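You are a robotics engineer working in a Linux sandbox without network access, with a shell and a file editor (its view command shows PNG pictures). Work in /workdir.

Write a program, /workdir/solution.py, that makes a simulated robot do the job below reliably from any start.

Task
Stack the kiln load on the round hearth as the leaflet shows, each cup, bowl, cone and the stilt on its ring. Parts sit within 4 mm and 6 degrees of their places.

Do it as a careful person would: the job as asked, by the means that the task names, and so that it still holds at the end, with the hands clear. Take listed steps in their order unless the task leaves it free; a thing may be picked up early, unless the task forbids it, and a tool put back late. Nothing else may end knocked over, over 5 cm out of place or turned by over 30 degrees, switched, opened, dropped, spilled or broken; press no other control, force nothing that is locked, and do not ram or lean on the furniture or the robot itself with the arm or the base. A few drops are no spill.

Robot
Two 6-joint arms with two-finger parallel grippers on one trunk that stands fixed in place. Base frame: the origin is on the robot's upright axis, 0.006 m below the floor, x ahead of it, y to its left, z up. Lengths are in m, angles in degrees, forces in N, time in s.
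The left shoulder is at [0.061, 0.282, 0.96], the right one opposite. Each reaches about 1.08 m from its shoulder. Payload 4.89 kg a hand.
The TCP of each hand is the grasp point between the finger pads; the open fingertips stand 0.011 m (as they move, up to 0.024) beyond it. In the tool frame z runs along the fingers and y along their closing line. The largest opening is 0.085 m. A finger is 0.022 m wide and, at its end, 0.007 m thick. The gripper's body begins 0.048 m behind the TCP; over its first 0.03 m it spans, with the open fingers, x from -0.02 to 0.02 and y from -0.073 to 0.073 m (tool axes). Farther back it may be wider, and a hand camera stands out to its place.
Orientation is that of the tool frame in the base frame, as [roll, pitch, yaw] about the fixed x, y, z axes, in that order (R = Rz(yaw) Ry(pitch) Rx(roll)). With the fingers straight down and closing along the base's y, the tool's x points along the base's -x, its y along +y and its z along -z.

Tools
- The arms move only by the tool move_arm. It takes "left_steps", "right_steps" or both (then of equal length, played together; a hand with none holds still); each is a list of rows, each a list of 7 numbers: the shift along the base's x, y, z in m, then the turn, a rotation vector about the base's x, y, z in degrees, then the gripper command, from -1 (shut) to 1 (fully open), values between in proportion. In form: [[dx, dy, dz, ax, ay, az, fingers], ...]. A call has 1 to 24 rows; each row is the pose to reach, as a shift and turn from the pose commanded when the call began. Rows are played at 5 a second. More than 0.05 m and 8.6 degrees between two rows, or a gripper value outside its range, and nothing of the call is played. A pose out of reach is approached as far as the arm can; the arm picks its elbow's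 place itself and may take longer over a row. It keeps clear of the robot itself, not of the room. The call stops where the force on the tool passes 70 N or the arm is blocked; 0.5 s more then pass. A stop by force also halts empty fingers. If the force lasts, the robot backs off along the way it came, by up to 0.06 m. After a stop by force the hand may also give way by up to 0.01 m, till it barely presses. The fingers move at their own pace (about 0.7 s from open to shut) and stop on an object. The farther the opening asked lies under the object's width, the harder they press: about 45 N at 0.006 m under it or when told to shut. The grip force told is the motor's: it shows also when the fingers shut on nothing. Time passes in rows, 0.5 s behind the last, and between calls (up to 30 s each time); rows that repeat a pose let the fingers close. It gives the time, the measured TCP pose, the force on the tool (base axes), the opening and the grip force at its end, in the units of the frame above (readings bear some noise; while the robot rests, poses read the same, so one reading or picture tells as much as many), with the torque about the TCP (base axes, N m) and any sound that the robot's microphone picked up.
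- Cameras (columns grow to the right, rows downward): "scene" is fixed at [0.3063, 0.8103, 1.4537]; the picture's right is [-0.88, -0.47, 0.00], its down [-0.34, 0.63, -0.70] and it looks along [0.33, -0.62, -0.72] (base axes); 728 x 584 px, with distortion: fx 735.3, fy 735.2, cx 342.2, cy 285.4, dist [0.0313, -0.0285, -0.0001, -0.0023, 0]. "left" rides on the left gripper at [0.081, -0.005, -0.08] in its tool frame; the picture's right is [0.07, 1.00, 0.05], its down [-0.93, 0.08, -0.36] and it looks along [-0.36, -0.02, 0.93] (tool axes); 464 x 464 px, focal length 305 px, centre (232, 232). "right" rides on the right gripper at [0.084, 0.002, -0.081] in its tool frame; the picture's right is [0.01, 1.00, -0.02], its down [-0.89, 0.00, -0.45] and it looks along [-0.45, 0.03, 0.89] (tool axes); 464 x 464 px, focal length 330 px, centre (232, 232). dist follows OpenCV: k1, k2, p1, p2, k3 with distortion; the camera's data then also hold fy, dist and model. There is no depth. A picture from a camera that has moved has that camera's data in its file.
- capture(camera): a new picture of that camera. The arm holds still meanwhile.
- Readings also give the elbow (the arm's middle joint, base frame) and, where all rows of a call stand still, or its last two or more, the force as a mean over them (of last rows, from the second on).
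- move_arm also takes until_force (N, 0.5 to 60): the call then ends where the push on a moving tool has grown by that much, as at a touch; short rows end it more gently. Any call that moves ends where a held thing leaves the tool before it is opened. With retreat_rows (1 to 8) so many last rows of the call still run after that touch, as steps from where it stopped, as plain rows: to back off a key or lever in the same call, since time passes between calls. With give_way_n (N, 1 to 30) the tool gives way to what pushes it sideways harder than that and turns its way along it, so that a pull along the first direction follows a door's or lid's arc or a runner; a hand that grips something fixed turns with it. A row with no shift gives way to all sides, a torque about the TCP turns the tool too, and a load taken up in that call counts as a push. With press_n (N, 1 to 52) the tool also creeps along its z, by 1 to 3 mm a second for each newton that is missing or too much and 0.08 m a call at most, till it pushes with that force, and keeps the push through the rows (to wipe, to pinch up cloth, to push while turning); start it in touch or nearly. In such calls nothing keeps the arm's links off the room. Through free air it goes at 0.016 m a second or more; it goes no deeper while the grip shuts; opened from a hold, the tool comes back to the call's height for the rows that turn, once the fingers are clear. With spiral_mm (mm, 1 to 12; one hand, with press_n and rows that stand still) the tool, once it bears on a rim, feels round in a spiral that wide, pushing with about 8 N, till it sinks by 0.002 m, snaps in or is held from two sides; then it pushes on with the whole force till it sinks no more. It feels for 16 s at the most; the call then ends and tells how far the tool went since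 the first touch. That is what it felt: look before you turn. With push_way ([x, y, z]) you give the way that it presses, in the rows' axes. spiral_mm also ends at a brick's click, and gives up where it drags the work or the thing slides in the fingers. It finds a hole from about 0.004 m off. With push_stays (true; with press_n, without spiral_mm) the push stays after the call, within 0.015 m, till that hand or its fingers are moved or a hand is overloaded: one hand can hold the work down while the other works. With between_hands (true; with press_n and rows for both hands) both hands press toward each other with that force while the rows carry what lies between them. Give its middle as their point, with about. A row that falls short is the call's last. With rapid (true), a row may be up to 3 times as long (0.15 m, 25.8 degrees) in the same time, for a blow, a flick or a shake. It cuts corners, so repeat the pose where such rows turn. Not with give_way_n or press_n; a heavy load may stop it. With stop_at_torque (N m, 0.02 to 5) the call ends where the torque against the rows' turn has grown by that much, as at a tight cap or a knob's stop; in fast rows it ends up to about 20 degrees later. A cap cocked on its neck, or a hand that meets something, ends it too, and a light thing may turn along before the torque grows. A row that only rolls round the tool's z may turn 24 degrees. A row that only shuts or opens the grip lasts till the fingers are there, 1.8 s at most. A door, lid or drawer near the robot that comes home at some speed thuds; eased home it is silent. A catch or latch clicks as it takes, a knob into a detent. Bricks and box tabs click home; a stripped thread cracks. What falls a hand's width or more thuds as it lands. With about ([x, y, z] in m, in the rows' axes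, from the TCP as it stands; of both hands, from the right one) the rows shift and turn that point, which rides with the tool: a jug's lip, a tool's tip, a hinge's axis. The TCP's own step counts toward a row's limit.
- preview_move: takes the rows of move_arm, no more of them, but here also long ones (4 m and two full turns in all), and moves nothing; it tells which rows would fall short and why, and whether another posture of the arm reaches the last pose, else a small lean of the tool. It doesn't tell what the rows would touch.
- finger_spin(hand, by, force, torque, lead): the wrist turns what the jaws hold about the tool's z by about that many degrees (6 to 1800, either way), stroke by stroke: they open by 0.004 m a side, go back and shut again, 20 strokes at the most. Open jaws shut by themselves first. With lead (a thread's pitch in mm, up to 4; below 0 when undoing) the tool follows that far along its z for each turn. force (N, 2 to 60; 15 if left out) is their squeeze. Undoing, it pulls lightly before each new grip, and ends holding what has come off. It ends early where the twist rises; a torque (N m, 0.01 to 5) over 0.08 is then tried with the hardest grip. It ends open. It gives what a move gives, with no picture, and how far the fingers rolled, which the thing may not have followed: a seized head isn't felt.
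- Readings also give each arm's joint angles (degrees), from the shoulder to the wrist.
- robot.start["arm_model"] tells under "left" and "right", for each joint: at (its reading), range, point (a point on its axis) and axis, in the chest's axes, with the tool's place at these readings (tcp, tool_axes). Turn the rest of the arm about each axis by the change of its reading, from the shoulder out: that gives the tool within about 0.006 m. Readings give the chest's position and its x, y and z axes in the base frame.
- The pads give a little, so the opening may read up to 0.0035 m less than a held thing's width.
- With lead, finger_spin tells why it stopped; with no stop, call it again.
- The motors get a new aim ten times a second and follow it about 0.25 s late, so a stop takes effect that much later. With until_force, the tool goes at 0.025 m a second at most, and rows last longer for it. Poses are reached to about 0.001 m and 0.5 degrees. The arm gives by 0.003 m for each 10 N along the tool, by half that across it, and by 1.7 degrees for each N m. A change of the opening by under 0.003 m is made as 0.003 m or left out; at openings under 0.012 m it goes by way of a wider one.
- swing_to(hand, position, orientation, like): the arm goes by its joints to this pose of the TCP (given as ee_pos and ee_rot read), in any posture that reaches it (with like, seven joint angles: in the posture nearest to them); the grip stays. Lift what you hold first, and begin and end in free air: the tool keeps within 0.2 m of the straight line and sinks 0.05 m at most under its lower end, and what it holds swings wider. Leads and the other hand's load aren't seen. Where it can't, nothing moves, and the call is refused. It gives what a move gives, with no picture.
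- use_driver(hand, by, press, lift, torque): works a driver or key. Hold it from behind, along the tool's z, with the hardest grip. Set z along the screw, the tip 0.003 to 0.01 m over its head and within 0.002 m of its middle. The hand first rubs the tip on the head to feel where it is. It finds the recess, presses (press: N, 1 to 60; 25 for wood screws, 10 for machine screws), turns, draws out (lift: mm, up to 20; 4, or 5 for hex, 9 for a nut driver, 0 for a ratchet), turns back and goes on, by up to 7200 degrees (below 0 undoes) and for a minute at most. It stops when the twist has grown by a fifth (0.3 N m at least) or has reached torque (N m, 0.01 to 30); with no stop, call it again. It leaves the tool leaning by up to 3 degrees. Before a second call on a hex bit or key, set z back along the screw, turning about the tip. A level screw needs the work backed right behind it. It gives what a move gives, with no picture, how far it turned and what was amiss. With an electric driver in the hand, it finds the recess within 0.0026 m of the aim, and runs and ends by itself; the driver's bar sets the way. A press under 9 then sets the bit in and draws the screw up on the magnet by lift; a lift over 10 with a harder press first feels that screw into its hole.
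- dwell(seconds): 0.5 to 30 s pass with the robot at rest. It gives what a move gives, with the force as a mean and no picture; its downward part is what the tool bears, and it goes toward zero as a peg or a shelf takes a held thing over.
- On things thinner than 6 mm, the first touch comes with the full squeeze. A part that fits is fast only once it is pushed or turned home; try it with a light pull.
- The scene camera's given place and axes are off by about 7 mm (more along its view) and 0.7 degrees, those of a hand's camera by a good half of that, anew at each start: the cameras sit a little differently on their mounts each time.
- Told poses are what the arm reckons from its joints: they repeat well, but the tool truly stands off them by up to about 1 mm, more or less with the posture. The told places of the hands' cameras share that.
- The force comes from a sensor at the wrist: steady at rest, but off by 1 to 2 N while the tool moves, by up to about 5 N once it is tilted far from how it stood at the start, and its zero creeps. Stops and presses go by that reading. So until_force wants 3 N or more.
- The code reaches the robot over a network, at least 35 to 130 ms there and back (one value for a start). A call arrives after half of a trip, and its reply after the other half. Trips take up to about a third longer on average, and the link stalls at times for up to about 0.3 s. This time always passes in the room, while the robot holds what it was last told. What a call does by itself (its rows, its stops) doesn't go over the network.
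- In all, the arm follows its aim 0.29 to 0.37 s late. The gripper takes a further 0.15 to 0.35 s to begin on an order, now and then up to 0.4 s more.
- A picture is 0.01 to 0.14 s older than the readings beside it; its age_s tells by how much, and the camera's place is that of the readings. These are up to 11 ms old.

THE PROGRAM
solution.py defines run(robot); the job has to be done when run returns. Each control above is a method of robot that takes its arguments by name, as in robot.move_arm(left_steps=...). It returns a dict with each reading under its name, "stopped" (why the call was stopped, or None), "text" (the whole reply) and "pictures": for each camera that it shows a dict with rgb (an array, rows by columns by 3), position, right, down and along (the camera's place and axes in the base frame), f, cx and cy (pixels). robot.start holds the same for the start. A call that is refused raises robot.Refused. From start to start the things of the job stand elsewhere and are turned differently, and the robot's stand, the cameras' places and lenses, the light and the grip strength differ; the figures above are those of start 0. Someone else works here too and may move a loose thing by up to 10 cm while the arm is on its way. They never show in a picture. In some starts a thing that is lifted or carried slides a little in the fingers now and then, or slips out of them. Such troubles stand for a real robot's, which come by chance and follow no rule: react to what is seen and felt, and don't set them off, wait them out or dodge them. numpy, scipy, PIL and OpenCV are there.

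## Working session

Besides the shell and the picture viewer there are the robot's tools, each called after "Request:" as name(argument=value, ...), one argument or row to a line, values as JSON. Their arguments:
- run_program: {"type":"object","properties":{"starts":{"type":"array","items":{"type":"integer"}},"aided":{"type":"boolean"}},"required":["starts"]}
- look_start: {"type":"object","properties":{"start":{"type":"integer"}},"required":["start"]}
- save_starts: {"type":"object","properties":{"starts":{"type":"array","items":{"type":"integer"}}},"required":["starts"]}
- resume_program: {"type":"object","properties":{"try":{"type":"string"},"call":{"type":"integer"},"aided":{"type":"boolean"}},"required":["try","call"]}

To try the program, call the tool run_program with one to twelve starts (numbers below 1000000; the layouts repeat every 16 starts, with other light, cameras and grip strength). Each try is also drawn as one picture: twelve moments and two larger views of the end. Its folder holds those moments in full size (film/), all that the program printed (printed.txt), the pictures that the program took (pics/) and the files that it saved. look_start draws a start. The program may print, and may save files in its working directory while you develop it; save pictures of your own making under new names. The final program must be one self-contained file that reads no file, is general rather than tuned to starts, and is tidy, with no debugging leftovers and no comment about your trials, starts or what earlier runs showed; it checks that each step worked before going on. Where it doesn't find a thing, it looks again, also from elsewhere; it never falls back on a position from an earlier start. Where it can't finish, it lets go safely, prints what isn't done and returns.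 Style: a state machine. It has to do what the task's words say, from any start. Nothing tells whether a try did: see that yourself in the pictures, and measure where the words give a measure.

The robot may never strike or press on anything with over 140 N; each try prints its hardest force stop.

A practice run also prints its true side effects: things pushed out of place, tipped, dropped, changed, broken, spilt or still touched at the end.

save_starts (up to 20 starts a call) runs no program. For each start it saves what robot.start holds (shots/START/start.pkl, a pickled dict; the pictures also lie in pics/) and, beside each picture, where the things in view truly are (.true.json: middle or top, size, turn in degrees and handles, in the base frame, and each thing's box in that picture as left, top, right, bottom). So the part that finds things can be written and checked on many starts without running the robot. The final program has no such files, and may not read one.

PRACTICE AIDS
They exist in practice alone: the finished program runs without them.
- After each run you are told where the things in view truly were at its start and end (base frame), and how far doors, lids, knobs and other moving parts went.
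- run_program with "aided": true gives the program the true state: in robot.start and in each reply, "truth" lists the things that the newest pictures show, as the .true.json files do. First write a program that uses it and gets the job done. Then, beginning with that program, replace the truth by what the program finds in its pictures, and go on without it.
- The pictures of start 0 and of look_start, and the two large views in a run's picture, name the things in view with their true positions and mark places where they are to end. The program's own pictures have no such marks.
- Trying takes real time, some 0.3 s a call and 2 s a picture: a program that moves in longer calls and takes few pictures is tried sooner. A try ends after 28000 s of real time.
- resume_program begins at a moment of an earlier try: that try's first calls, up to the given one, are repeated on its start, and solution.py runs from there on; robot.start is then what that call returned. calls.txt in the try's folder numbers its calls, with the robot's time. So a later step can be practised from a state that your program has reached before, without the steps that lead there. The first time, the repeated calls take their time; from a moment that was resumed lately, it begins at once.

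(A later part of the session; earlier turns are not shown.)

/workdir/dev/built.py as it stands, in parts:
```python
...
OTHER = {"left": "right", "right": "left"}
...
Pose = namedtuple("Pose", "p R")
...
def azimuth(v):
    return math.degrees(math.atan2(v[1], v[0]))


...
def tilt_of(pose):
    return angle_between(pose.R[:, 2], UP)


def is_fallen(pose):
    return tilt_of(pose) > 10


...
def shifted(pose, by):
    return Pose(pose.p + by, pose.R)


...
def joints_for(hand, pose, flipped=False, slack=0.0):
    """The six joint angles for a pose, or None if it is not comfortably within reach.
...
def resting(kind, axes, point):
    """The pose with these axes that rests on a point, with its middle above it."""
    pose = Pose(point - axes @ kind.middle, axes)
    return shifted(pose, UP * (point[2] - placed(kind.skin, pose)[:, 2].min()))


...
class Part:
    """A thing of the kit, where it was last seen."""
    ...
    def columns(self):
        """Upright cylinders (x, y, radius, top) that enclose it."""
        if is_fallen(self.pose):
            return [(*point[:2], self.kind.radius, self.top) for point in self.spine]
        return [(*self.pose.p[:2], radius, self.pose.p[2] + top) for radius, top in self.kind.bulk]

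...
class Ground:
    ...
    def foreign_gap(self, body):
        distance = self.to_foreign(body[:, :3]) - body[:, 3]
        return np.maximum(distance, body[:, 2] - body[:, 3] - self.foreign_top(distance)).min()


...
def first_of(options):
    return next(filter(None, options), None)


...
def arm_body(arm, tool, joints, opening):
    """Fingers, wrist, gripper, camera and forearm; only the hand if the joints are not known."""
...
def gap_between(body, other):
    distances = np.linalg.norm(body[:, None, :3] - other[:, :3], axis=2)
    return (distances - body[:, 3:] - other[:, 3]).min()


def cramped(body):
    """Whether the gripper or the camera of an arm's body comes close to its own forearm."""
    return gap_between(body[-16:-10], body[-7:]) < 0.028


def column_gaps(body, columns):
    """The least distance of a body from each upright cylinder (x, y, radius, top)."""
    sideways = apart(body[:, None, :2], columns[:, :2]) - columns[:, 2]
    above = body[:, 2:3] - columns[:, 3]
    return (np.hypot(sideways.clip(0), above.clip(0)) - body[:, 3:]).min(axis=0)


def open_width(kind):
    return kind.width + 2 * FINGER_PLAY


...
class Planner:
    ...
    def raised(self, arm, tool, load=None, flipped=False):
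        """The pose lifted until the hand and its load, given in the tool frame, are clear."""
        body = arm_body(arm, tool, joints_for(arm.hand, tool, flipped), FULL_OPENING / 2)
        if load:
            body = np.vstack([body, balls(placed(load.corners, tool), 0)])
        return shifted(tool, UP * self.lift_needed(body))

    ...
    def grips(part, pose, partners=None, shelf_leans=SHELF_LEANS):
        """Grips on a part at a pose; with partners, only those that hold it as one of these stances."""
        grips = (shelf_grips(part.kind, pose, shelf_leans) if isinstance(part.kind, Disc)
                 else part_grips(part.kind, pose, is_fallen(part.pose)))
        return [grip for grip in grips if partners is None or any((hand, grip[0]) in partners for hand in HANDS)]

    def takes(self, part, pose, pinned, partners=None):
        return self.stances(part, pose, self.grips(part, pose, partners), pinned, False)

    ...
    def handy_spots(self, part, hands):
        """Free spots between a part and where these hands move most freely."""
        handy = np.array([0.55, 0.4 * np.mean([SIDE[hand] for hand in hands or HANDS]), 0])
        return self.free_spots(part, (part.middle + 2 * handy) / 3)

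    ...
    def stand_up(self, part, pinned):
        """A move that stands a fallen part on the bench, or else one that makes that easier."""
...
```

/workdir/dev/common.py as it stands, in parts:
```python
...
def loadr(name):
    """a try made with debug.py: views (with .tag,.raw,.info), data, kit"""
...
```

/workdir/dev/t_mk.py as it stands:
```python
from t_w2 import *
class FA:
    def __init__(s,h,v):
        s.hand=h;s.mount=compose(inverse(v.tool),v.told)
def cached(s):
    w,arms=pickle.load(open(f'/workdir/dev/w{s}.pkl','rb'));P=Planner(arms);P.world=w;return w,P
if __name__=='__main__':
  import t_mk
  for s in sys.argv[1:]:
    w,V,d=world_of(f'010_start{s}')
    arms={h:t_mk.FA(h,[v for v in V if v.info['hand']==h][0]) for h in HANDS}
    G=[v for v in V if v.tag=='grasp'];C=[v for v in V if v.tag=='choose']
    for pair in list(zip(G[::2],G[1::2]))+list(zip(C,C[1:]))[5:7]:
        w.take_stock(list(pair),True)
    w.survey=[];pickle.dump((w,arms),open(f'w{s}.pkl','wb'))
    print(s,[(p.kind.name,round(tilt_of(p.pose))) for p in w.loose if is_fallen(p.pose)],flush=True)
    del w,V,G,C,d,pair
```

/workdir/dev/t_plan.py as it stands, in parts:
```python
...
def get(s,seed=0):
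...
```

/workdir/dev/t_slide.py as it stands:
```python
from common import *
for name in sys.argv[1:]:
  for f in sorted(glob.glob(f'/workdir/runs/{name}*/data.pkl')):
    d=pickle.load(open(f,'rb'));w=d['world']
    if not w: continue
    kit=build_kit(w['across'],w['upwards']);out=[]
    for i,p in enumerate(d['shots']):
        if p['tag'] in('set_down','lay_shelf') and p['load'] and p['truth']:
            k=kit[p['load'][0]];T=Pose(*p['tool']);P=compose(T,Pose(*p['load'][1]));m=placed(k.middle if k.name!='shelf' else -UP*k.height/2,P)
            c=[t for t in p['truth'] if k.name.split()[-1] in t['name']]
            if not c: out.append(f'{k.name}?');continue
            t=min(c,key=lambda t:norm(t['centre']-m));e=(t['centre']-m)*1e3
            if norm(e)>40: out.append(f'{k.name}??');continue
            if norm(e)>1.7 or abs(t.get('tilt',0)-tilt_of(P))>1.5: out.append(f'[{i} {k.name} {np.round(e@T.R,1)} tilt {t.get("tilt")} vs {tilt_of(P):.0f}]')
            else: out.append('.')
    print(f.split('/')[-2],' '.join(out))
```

```bash
cd /workdir/dev && export OMP_NUM_THREADS=1 && sed -i 's/norm(e)>1.7/norm(e)>2.8/; s/in(.set_down.,.lay_shelf.)/=="set_down"/' t_slide.py && python3 t_slide.py 012; cat > t_why2.py <<'E'
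from t_plan import *
def at(name,i):
    V,d,kit=loadr(name);s=int(name.split('start')[1])%16;w,P=get(s);info=V[i].info
    off=w.hearth.pose.p-d['world']['hearth'][0]
    w.loose=[Part(w.kit[n],shifted(Pose(*p),off)) for n,p in info['loose']]
    st=[Part(w.kit[n],shifted(Pose(*p),off)) for n,p in info['stacked'][1:]]
    for sl in w.slots:
        sl.part=first_of(p for p in st if p.kind is sl.kind)
        if sl.part: st.remove(sl.part)
    return w,P
def why(P,part,pose):
    w=P.world;out={}
    others=[o for o in w.stacked+w.loose if o is not part]
    for (key,tool,c),arm in product(P.grips(part,pose),P.arms.values()):
        q=built.joints_for(arm.hand,tool);r=[]
        if q is None: r=['ik']
        else:
            b=built.arm_body(arm,tool,q,open_width(part.kind))
            low=b[:,2]-b[:,3]-w.bench
            if low.min()<0.002: r.append('low%d(%d)'%(low.argmin()-len(b),low.min()*1e3))
            if w.ground.foreign_gap(b)<0.003: r.append('foreign')
            if cramped(b): r.append('cramp')
            r+=[o.kind.name[:4] for o in others if column_gaps(b,np.array(o.columns())).min()<0.004]
            if built.joints_for(arm.hand,P.raised(arm,tool)) is None: r.append('ikup')
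            if gap_between(b[b[:,3]>0],P.resting[OTHER[arm.hand]])<0.04: r.append('arm')
        if r!=['ik']: out.setdefault((key[0],round(math.degrees(math.asin(tool.R[2,0])),-1)),set()).add(arm.hand[0]+':'+(','.join(r) or 'OK'))
    for k in sorted(out):
        if abs(k[0]) in (25,35,55,65,85,105): print('     ',k,' '.join(sorted(out[k]))[:110])
if __name__=='__main__':
  for n in ('012_start10','012_start18'):
    w,P=at(n,-1)
    for p in w.loose:
        if is_fallen(p.pose):
            T=P.takes(p,p.pose,set());sp=P.handy_spots(p,{h for h,_ in T})
            print(n,p.kind.name,p.middle,azimuth(p.pose.R[:,2]),len(T),len(sp),np.round(sp,2)[:,:2].tolist() if sp else '');why(P,p,p.pose)
            t=time.time();m=P.stand_up(p,set());print(m and (m.goal.p,tilt_of(m.goal),[b.kind.name for b in m.take.blockers]),time.time()-t)
E
python3 t_why2.py
```

```text
012_start10 . [32 cup [-8.4  0.2 17.8] tilt 1 vs 0] . .
012_start11 . . [52 cup [-3.4 -0.5  6. ] tilt 0 vs 0] . . . . . . . . . . . stilt? pot?
012_start12 [26 cone [-0.5  1.1  2.7] tilt 0 vs 0] . . . . . . . . . . . . . stilt? pot?
012_start13 . . . [40 cup [ 0.6  0.1 -1.1] tilt 2 vs 0] . . . . . . . . . . stilt? pot?
012_start14 . . . . . . . . . . . . [83 short prop [-2.8 -1.2  5.4] tilt 1 vs 1] . . stilt? pot?
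012_start15 . . . . . . . . . . . . . . [97 stilt [-3.2 -0.2 -1.7] tilt 0 vs 0] .
012_start16 . . . . . . . . . . . . . [89 short prop [-2.2 -0.3  3.5] tilt 0 vs 0] stilt? pot?
012_start17 . . . . . . . . . . . . . . stilt? pot?
012_start18 . . .
012_start19 . . . . . . . . . . . . . . stilt? pot?
012_start8 . . . . . . . . . . . . . . stilt? pot?
012_start9 . . . . . . . . . . . . . . stilt? pot?
012_start10 cup [ 0.7859 -0.0381  0.6622] -63.450183932691615 0 14 [[0.74, -0.01], [0.74, -0.08], [0.79, 0.18], [0.86, 0.1], [0.84, 0.15], [0.81, 0.23], [0.89, -0.17], [0.86, 0.26], [1.02, 0.05], [1.0, -0.14], [0.84, 0.32], [0.74, -0.4], [1.03, -0.08], [0.89, 0.31]]
      (-105, -20.0) l:hear r:hear
      (-85, 0.0) l:hear r:hear
      (-65, 20.0) r:hear
      (-55, 30.0) r:hear
      (-35, 50.0) r:hear r:hear,tall
      (-25, 60.0) r:hear,cone,tall r:hear,tall
      (25, -60.0) r:low-11(-34),hear,cone,tall r:low-11(-34),hear,tall r:low-11(-35),hear,tall
      (35, -50.0) r:low-11(-10),hear r:low-11(-10),hear,tall r:low-11(-11),hear
      (55, -30.0) r:hear
      (65, -20.0) r:hear
      (85, -0.0) l:hear r:hear
      (105, 20.0) l:hear r:hear
None 0.33605146408081055
012_start18 pot [0.9926 0.0829 0.7456] 179.71408099380054 0 14 [[0.7, 0.02], [0.75, 0.0], [0.73, -0.04], [0.8, 0.02], [0.7, 0.15], [0.78, -0.09], [0.75, 0.18], [0.7, 0.21], [0.81, -0.16], [0.8, 0.23], [0.7, 0.28], [0.69, -0.22], [0.85, 0.28], [1.01, 0.05]]
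      (-85, 30.0) l:shel
      (-65, 50.0) l:shel
      (55, -60.0) l:low-11(-13),shel,shor,bowl
      (65, -50.0) l:shel
      (85, -30.0) l:shel
None 0.05626034736633301
012_start18 cup [0.7938 0.3494 0.7416] 155.9890255503299 0 14 [[0.7, 0.15], [0.72, 0.2], [0.7, 0.02], [0.7, 0.24], [0.75, 0.0], [0.77, 0.21], [0.73, -0.04], [0.8, 0.02], [0.7, 0.31], [0.78, -0.08], [0.83, 0.26], [0.81, 0.32], [0.88, 0.28], [0.81, -0.16]]
      (-105, -20.0) l:foreign
      (-85, 0.0) l:foreign
      (-65, 20.0) l:foreign
      (-55, 30.0) l:foreign
      (-35, 50.0) l:foreign
      (-25, 60.0) l:low-10(-14),foreign
      (25, -60.0) l:low-11(-39),foreign
      (35, -50.0) l:low-11(-16),foreign
      (55, -30.0) l:foreign
      (65, -20.0) l:foreign
      (85, -0.0) l:foreign
      (105, 20.0) l:foreign
None 0.16548752784729004
```

```bash
cd /workdir; ls; ls dev; wc -l dev/p*.py; cat dev/build.sh
```

```text
__pycache__
dev
pics
runs
shots
solution.py
start0
W
a.png
b.png
build.sh
built.py
cal0.pkl
cal1.pkl
cal10.pkl
cal12.pkl
cal14.pkl
cal2.pkl
cal3.pkl
cal4.pkl
cal8.pkl
collect.py
collect2.py
common.py
debug.py
ed.py
lib0.py
m0.png
m1.png
m2.png
m3.png
mont.py
p1_arm.py
p2_view.py
p3_shape.py
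p4_world.py
p5_plan.py
p6_job.py
sheet.py
sol_009.py
summ.py
t_a.py
t_cache.py
t_cal.py
t_col.py
t_det.py
t_det2.py
t_disc.py
t_fall.py
t_g.py
t_mk.py
t_mkw.py
t_plan.py
t_prof.py
t_rect.py
t_res.py
t_res2.py
t_row.py
t_set.py
t_slide.py
t_sp.py
t_spots.py
t_st.py
t_st2.py
t_up.py
t_w2.py
t_why.py
t_why2.py
t_world.py
w10.pkl
w12.pkl
w13.pkl
w15.pkl
w9.pkl
x1.py
x_drop.py
   277 dev/p1_arm.py
   187 dev/p2_view.py
   443 dev/p3_shape.py
   338 dev/p4_world.py
   365 dev/p5_plan.py
   502 dev/p6_job.py
  2112 total
#!/bin/bash
cd /workdir/dev
if [ "$1" = final ]; then cat p[0-9]_*.py > ../solution.py; else cat p[0-9]_*.py debug.py $1 > ../solution.py; fi
python3 -m py_compile ../solution.py && wc -l ../solution.py
```

```bash
cd /workdir; cat dev/p1_arm.py dev/p2*.py
```

```text
import copy
import math
from collections import Counter, namedtuple
from enum import Enum, auto
from functools import lru_cache
from itertools import combinations, product

import cv2
import numpy as np
from scipy.optimize import least_squares
from scipy.spatial.transform import Rotation

# --------------------------------------------------------------------------
# Geometry
# --------------------------------------------------------------------------

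HANDS = ("left", "right")
SIDE = {"left": 1.0, "right": -1.0}
OTHER = {"left": "right", "right": "left"}
UP = np.array([0.0, 0.0, 1.0])

Pose = namedtuple("Pose", "p R")


def norm(v):
    return float(np.linalg.norm(v))


def unit(v):
    return v / np.maximum(np.linalg.norm(v, axis=-1, keepdims=True), 1e-12)


def wrap(angle, period=360.0):
    return (angle + period / 2) % period - period / 2


def heading(angle):
    return np.array([math.cos(math.radians(angle)), math.sin(math.radians(angle)), 0.0])


def azimuth(v):
    return math.degrees(math.atan2(v[1], v[0]))


def turn(rotvec):
    """Rotation matrix of a rotation vector in degrees."""
    return cv2.Rodrigues(np.radians(np.asarray(rotvec, float)))[0]


def turn_between(R0, R1):
    return Rotation.from_matrix(R1 @ R0.T).as_rotvec(degrees=True)


def turn_onto(a, b):
    """Shortest rotation that takes the unit vector a to b."""
    axis = np.cross(a, b)
    return turn(unit(axis) * math.degrees(math.atan2(norm(axis), a @ b)))


def angle_between(a, b):
    return math.degrees(math.atan2(norm(np.cross(a, b)), a @ b))


def tool_axes(yaw, lean, roll=0.0):
    """Fingers down, leaning towards the heading yaw; unrolled, the camera is on that side."""
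    return (turn(UP * yaw) @ turn([0, -lean, 0]) @ np.diag([1.0, -1.0, -1.0])
            @ turn(UP * roll))


def upright(p, yaw=0.0):
    return Pose(np.asarray(p, float), turn(UP * yaw))


def toppled(yaw, tilt, roll=0.0):
    """Axes of a part whose top has tipped towards the heading yaw."""
    return turn(UP * yaw) @ turn([0, tilt, 0]) @ turn(UP * roll)


def yaw_of(pose):
    return azimuth(pose.R[:, 0])


def tilt_of(pose):
    return angle_between(pose.R[:, 2], UP)


def is_fallen(pose):
    return tilt_of(pose) > 10


def apart(p, q):
    """Distance seen from above."""
    return np.linalg.norm((p - q)[..., :2], axis=-1)


def compose(a, b):
    return Pose(a.p + a.R @ b.p, a.R @ b.R)


def inverse(pose):
    return Pose(-pose.R.T @ pose.p, pose.R.T)


def placed(points, pose):
    return pose.p + points @ pose.R.T


def shifted(pose, by):
    return Pose(pose.p + by, pose.R)


def at_height(pose, z):
    return Pose(np.array([pose.p[0], pose.p[1], z]), pose.R)


def blend(a, b, s):
    return Pose(a.p + s * (b.p - a.p), turn(s * turn_between(a.R, b.R)) @ a.R)


# --------------------------------------------------------------------------
# Arm kinematics and motion
# --------------------------------------------------------------------------

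UPPER_ARM, FOREARM, WRIST_OFFSET, WRIST_LINK, TOOL_LENGTH = 0.425, 0.392, 0.134, 0.1, 0.242
JOINT_LOW = np.array([-120.0, -40.0, 14.0, -60.0, 25.0, -171.0])
JOINT_HIGH = np.array([120.0, 106.0, 155.0, 267.0, 155.0, 171.0])
FULL_OPENING = 0.085


def shoulder(hand):
    return np.array([0.06, 0.42 * SIDE[hand], 0.96])


def joints_for(hand, pose, flipped=False, slack=0.0):
    """The six joint angles for a pose, or None if it is not comfortably within reach.

    In the flipped posture the wrist stands above a level tool instead of below it.
    """
    side, z = SIDE[hand], pose.R[:, 2]
    wrist = pose.p - TOOL_LENGTH * z - shoulder(hand)
    if norm(wrist[:2]) < 0.22:
        return None
    plane = azimuth(wrist) + side * math.degrees(math.asin(WRIST_OFFSET / norm(wrist[:2])))
    out, across = heading(plane), heading(plane + 90)
    j5 = math.acos(np.clip(-side * z @ across, -1, 1)) * (-1 if flipped else 1)
    link = unit(np.cross(z, across)) * (-1 if flipped else 1)
    r, h = (wrist - WRIST_LINK * link) @ out, (wrist - WRIST_LINK * link)[2]
    bend = (r * r + h * h - UPPER_ARM ** 2 - FOREARM ** 2) / (2 * UPPER_ARM * FOREARM)
    if abs(bend) > 1:
        return None
    j3 = math.acos(bend)
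    j2 = math.atan2(r, h) - math.atan2(FOREARM * math.sin(j3), UPPER_ARM + FOREARM * bend)
    j4 = math.degrees(j2 + j3 - math.atan2(link @ out, link[2])) + 90
    j6 = -side * math.atan2(np.cross(-link, pose.R[:, 0]) @ z, -link @ pose.R[:, 0])
    q = np.array([-side * plane, math.degrees(j2), math.degrees(j3), wrap(j4 - 105) + 105,
                  math.degrees(j5), math.degrees(j6)])
    folded = np.array([*q[:4], abs(q[4]), q[5]])
    return q if np.all((folded >= JOINT_LOW - slack) & (folded <= JOINT_HIGH + slack)) else None


def arm_chain(hand, q):
    """Elbow, end of the forearm, the two wrist centres, and the tool's pose."""
    side = SIDE[hand]
    out, across = heading(-side * q[0]), heading(90 - side * q[0])

    def slanted(angle):
        return out * math.sin(math.radians(angle)) + UP * math.cos(math.radians(angle))

    elbow = shoulder(hand) + UPPER_ARM * slanted(q[1])
    forearm_end = elbow + FOREARM * slanted(q[1] + q[2])
    first_wrist = forearm_end - side * WRIST_OFFSET * across
    link = slanted(q[1] + q[2] - q[3] + 90)
    wrist = first_wrist + WRIST_LINK * link
    j5 = math.radians(q[4])
    z = np.cross(across, link) * math.sin(j5) - side * across * math.cos(j5)
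    x = turn(-side * q[5] * z) @ -link
    tool = Pose(wrist + TOOL_LENGTH * z, np.column_stack([x, np.cross(z, x), z]))
    return elbow, forearm_end, first_wrist, wrist, tool


class Setback(Exception):
    """A step did not go as planned."""


class Arm:
    """One arm: its latest readings and its basic moves."""

    ROW_SHIFT, ROW_TURN = 0.045, 8.0

    def __init__(self, robot, hand):
        self.robot, self.hand = robot, hand
        self.read(robot.start)
        self.opening = FULL_OPENING
        picture = robot.start["pictures"][hand]
        axes = np.column_stack([picture["right"], picture["down"], picture["along"]])
        self.mount = Pose(self.pose.R.T @ (np.array(picture["position"]) - self.pose.p),
                          self.pose.R.T @ axes)

    def read(self, reply):
        def value(name):
            return np.array(reply[self.hand + "_" + name], float)

        self.pose = Pose(value("ee_pos"),
                         Rotation.from_euler("xyz", value("ee_rot"), degrees=True).as_matrix())
        self.force = value("force")
        self.width = float(value("width"))
        self.squeeze = float(value("grasp_force"))
        self.joints = np.delete(value("joint angles"), 2)
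        self.stopped = reply["stopped"]

    @property
    def flipped(self):
        return self.joints[4] < 0

    def play(self, poses, **options):
        """Send poses as rows. Returns False if the arm was stopped or fell short."""
        grip = float(np.clip(2 * self.opening / FULL_OPENING - 1, -1, 1))
        aim = self.pose
        for first in range(0, len(poses), 24):
            batch = poses[first:first + 24]
            rows = [[*map(float, pose.p - aim.p), *map(float, turn_between(aim.R, pose.R)), grip]
                    for pose in batch]
            self.read(self.robot.move_arm(**{self.hand + "_steps": rows}, **options))
            aim = batch[-1]
            if (self.stopped or norm(aim.p - self.pose.p) > 0.012
                    or norm(turn_between(aim.R, self.pose.R)) > 5):
                return False
        return True

    def rows_along(self, path, pace=1.0):
        """Rows that follow a chain of poses from the present one, easing in and out."""
        chain = [self.pose, *path]
        lengths = [max(norm(b.p - a.p) / self.ROW_SHIFT,
                       norm(turn_between(a.R, b.R)) / self.ROW_TURN, 1e-6) / pace
                   for a, b in zip(chain, chain[1:])]
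        marks = np.concatenate([[0], np.cumsum(lengths)])
        steps = np.array([0.5, *[1.0] * max(0, math.ceil(marks[-1] - 1.2)), 0.55, 0.15])
        rows = []
        for done in np.cumsum(steps) / steps.sum() * marks[-1]:
            i = min(np.searchsorted(marks, done), len(lengths)) - 1
            rows.append(blend(chain[i], chain[i + 1], (done - marks[i]) / lengths[i]))
        return rows + [chain[-1]]

    def move(self, *path, pace=1.0, **options):
        return self.play(self.rows_along(path, pace), **options)

    def joint_path(self, goal):
        """Poses from here to a goal along which no joint passes its end."""
        joints = joints_for(self.hand, goal, self.flipped, slack=3.5)
        if joints is None:
            raise Setback("a pose is out of reach")
        change = joints - self.joints
        count = 2 + int(max(apart(goal.p, self.pose.p) / 0.03, np.abs(change).max() / 8))
        between = [at_height(arm_chain(self.hand, self.joints + s * change)[-1],
                             self.pose.p[2] + s * (goal.p[2] - self.pose.p[2]))
                   for s in np.arange(1, count) / count]
        return [self.pose, *between, goal]

    def swing(self, pose, flipped):
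        """Change between the plain and the flipped posture."""
        self.read(self.robot.swing_to(
            hand=self.hand, position=pose.p.tolist(),
            orientation=Rotation.from_matrix(pose.R).as_euler("xyz", degrees=True).tolist(),
            like=np.insert(joints_for(self.hand, pose, flipped), 2, 0).tolist()))

    def set_opening(self, opening):
        self.opening = float(np.clip(opening, 0, FULL_OPENING))
        self.play([self.pose] * 2)

    def faces(self, tool, point):
        """Whether the camera has a point well in view from a tool pose."""
        camera = compose(tool, self.mount)
        return angle_between(camera.R[:, 2], point - camera.p) < 26

    def camera_over(self, point, R, distance):
        """The tool pose with axes R whose camera looks at a point from a distance."""
        return Pose(point - R @ (self.mount.p + distance * self.mount.R[:, 2]), R)


# --------------------------------------------------------------------------
# Pictures
# --------------------------------------------------------------------------

def fingertip_reach(opening):
    """How far the fingertips stand beyond the TCP at an opening."""
    return math.sqrt(0.0575 ** 2 - (opening / 2 - 0.0057) ** 2) - 0.033


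def finger_blocks(opening):
    """Each finger as convex blocks, each given by eight corners in the tool frame."""
    half, tip = opening / 2, fingertip_reach(opening)
    knuckle = 0.055 + 0.018 * math.sin(opening / FULL_OPENING * math.pi / 2)
    sections = [(tip, 0.011, half, half + 0.0075),
                (tip - 0.019, 0.011, half, half + 0.009),
                (tip - 0.036, 0.012, half, half + 0.018),
                (tip - 0.050, 0.019, half, half + 0.031),
                (-0.060, 0.020, 0.012, knuckle),
                (-0.085, 0.020, 0.0, knuckle - 0.005)]
    return [np.array([[sign * x, side * y, z] for z, x, inner, outer in pair
                      for y in (inner, outer) for sign in (-1, 1)])
            for side in (-1, 1) for pair in zip(sections, sections[1:])]


def ramp(x, low, high):
    return np.clip((x - low) / (high - low), 0, 1)


def sample(image, pixels):
    """Interpolated values of an image at an array of (column, row) places."""
    flat = np.zeros((-(-pixels[..., 0].size // 256) * 256 + 256, 2), np.float32)
    flat[:pixels[..., 0].size] = pixels.reshape(-1, 2)
    values = cv2.remap(image, flat.reshape(-1, 256, 2), None, cv2.INTER_LINEAR,
                       borderMode=cv2.BORDER_REPLICATE)
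    values = values.reshape(len(flat), -1)[:pixels[..., 0].size]
    return values.reshape(pixels.shape[:-1] + image.shape[2:])


def stamp(mask, pixels, value):
    cv2.fillConvexPoly(mask, cv2.convexHull(pixels.clip(-3000, 3000).astype(np.int32)), value)


def square(size):
    return np.ones((size, size), np.uint8)


class Camera:
    """What is learnt about a hand's camera: its seat on the bracket and its colour cast."""

    def __init__(self):
        self.seat = upright(np.zeros(3))
        self.felt = np.array([-0.2, -0.14])

    def learn_felt(self, views):
        tints = np.vstack([view.tint[::4, ::4].reshape(-1, 2) for view in views])
        green = tints[(tints[:, 0] < -0.05) & (tints[:, 1] < 0.08)]
        if len(green) > 500:
            self.felt = np.median(green, axis=0)


class View:
    """A picture from a hand's camera, with its geometry and maps of what it shows."""

    def __init__(self, picture, camera, tool, opening):
        self.camera, self.tool = camera, tool
        self.told = Pose(np.array(picture["position"], float),
                         np.column_stack([picture["right"], picture["down"], picture["along"]]))
        self.focal = picture["f"]
        self.centre = np.array([picture["cx"], picture["cy"]]) - 0.5
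        self.rgb = cv2.GaussianBlur(np.asarray(picture["rgb"], np.float32), (0, 0), 0.6)
        self.maps = {}
        sight = np.ones(self.rgb.shape[:2], np.uint8)
        for block in finger_blocks(opening):
            if block[:, 2].min() > -0.07:
                stamp(sight, self.project(tool.p + block @ tool.R.T), 0)
        self.sight = cv2.erode(sight, square(7), borderType=cv2.BORDER_CONSTANT, borderValue=0)

    def lightness_over(self, size, smoothing=1):
        """How much lighter each pixel is than its surroundings within a size."""
        level = np.log(cv2.medianBlur(self.rgb[..., 1].copy(), smoothing) + 8)
        return cv2.morphologyEx(level, cv2.MORPH_TOPHAT, square(size))

    def colour(self, name):
        """How well each pixel fits a colour of the kit (0 to 255)."""
        def tan():
            return ramp(warm, 0.12, 0.24) * ramp(warm - cool, 0.18, 0.32) * ramp(warm, 0.9, 0.7)

        def greenish():
            return ramp(warm, 0.33, 0.22) * ramp(cool, 0.2, 0.1)

        def felt():
            tinted = ramp(np.hypot(warm, cool), 0.22, 0.12) * ramp(green, 25, 40)
            usual = np.median(green[tinted >= min(0.9, tinted.max())])
            return tinted * ramp(green, 1.5 * usual + 12, 1.3 * usual + 10)

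        recipes = {
            "blue": lambda: ramp(cool - 0.5 * warm.clip(0), 0.08, 0.2) * ramp(warm, 0.25, 0.15),
            "tan": tan,
            "red": lambda: ramp(warm, 0.5, 0.7) * ramp(warm - cool, 0.45, 0.7),
            "pink": lambda: ramp(warm, 0.3, 0.5) * ramp(warm + cool, 0.42, 0.65),
            "white": lambda: (ramp(warm, 0.03, 0.09) * ramp(cool, -0.08, -0.02)
                              * ramp(warm - cool, 0.45, 0.33) * ramp(green, 110, 150)),
            "green rim": lambda: ramp(self.lightness_over(15), 0.1, 0.25) * greenish(),
            "green lump": lambda: ramp(self.lightness_over(55, 5), 0.1, 0.3) * greenish(),
            "tan lump": lambda: ramp(self.lightness_over(55, 5), 0.1, 0.3) * tan(),
            "felt": felt,
            "line": lambda: 1.5 * cv2.GaussianBlur(
                ramp(cv2.morphologyEx(green, cv2.MORPH_BLACKHAT, square(5)), 6, 25), (0, 0), 1.2),
        }
        if name not in self.maps:
            warm, cool = np.moveaxis(self.tint - self.camera.felt, 2, 0)
            green = self.rgb[..., 1]
            self.maps[name] = (255 * recipes[name]().clip(0, 1)).astype(np.uint8)
        return self.maps[name]

    @property
    def tint(self):
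        return np.log((self.rgb[..., ::2] + 8) / (self.rgb[..., 1:2] + 8))

    @property
    def edge_field(self):
        """Edge strength and direction, as a vector at twice the gradient's angle."""
        if "edges" not in self.maps:
            level = 22 * np.sqrt(self.rgb + 8)
            dx, dy = (cv2.Sobel(level, cv2.CV_32F, *order) / 4 for order in ((1, 0), (0, 1)))
            field = np.dstack([(dx * dx - dy * dy).sum(axis=2), 2 * (dx * dy).sum(axis=2)])
            power = (dx * dx + dy * dy).sum(axis=2)
            field /= (0.5 * (power + cv2.dilate(power, square(3))) + 200)[..., None]
            self.maps["edges"] = cv2.GaussianBlur(field, (0, 0), 0.8)
        return self.maps["edges"]

    @property
    def eye(self):
        return placed(self.camera.seat.p, self.told)

    @property
    def axes(self):
        return self.told.R @ self.camera.seat.R

    def without(self, bodies):
        """The same picture with some bodies, each given by its corners, blanked out."""
        rest = copy.copy(self)
        free = np.ones_like(self.sight)
        for corners in bodies:
            if ((corners - self.eye) @ self.axes[:, 2]).min() > 0.01:
                stamp(free, self.project(corners), 0)
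        rest.sight = self.sight & cv2.erode(free, square(5))
        return rest

    def project(self, points):
        local = (points - self.eye) @ self.axes
        return self.centre + self.focal * local[..., :2] / np.maximum(local[..., 2:], 0.01)

    def on_level(self, pixels, z):
        """The points at height z that are seen at these pixels."""
        rays = (np.asarray(pixels) - self.centre) / self.focal @ self.axes[:, :2].T + self.axes[:, 2]
        return self.eye + rays * (z - self.eye[2]) / np.minimum(rays[..., 2:], -1e-3)

    def shows(self, pixels):
        return sample(self.sight, pixels) > 0

    def normals(self, points, tangents):
        """Pixels of contour points, and the directions across the contour there."""
        pixels = self.project(points)
        along = unit(self.project(points + 1e-4 * tangents) - pixels)
        return pixels, np.stack([along[..., 1], -along[..., 0]], axis=-1)

    def edges_near(self, pixels, normals, reach, lines=False):
        """Offset and strength of the likeliest edge, or thin dark line, along each normal."""
        steps = np.arange(-reach - 2, reach + 2.01, 0.5)
        strip = sample(self.rgb, pixels[:, None] + steps[:, None] * normals[:, None])
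        if lines:
            grey = strip[..., :2].mean(axis=2)
            response = (grey[:, :-6] + grey[:, 6:]) / 2 - grey[:, 3:-3]
            response -= 0.25 * np.abs(grey[:, :-6] - grey[:, 6:]).clip(20) - 5
        else:
            strip = 22 * np.sqrt(strip + 8)
            response = np.linalg.norm(strip[:, 5:-1] - strip[:, 1:-5], axis=2)
        before, here, after = response[:, :-2], response[:, 1:-1], response[:, 2:]
        steps = steps[4:-4]
        worth = np.where((here >= before) & (here > after), np.sqrt(here.clip(0, 60)), 0)
        pick = np.arange(len(pixels)), (worth / (1 + (steps / reach) ** 2)).argmax(axis=1)
        bend = np.minimum(before[pick] + after[pick] - 2 * here[pick], -1e-6)
        fine = np.clip(0.25 * (before[pick] - after[pick]) / bend, -0.25, 0.25)
        return steps[pick[1]] + fine, worth[pick] ** 2
```

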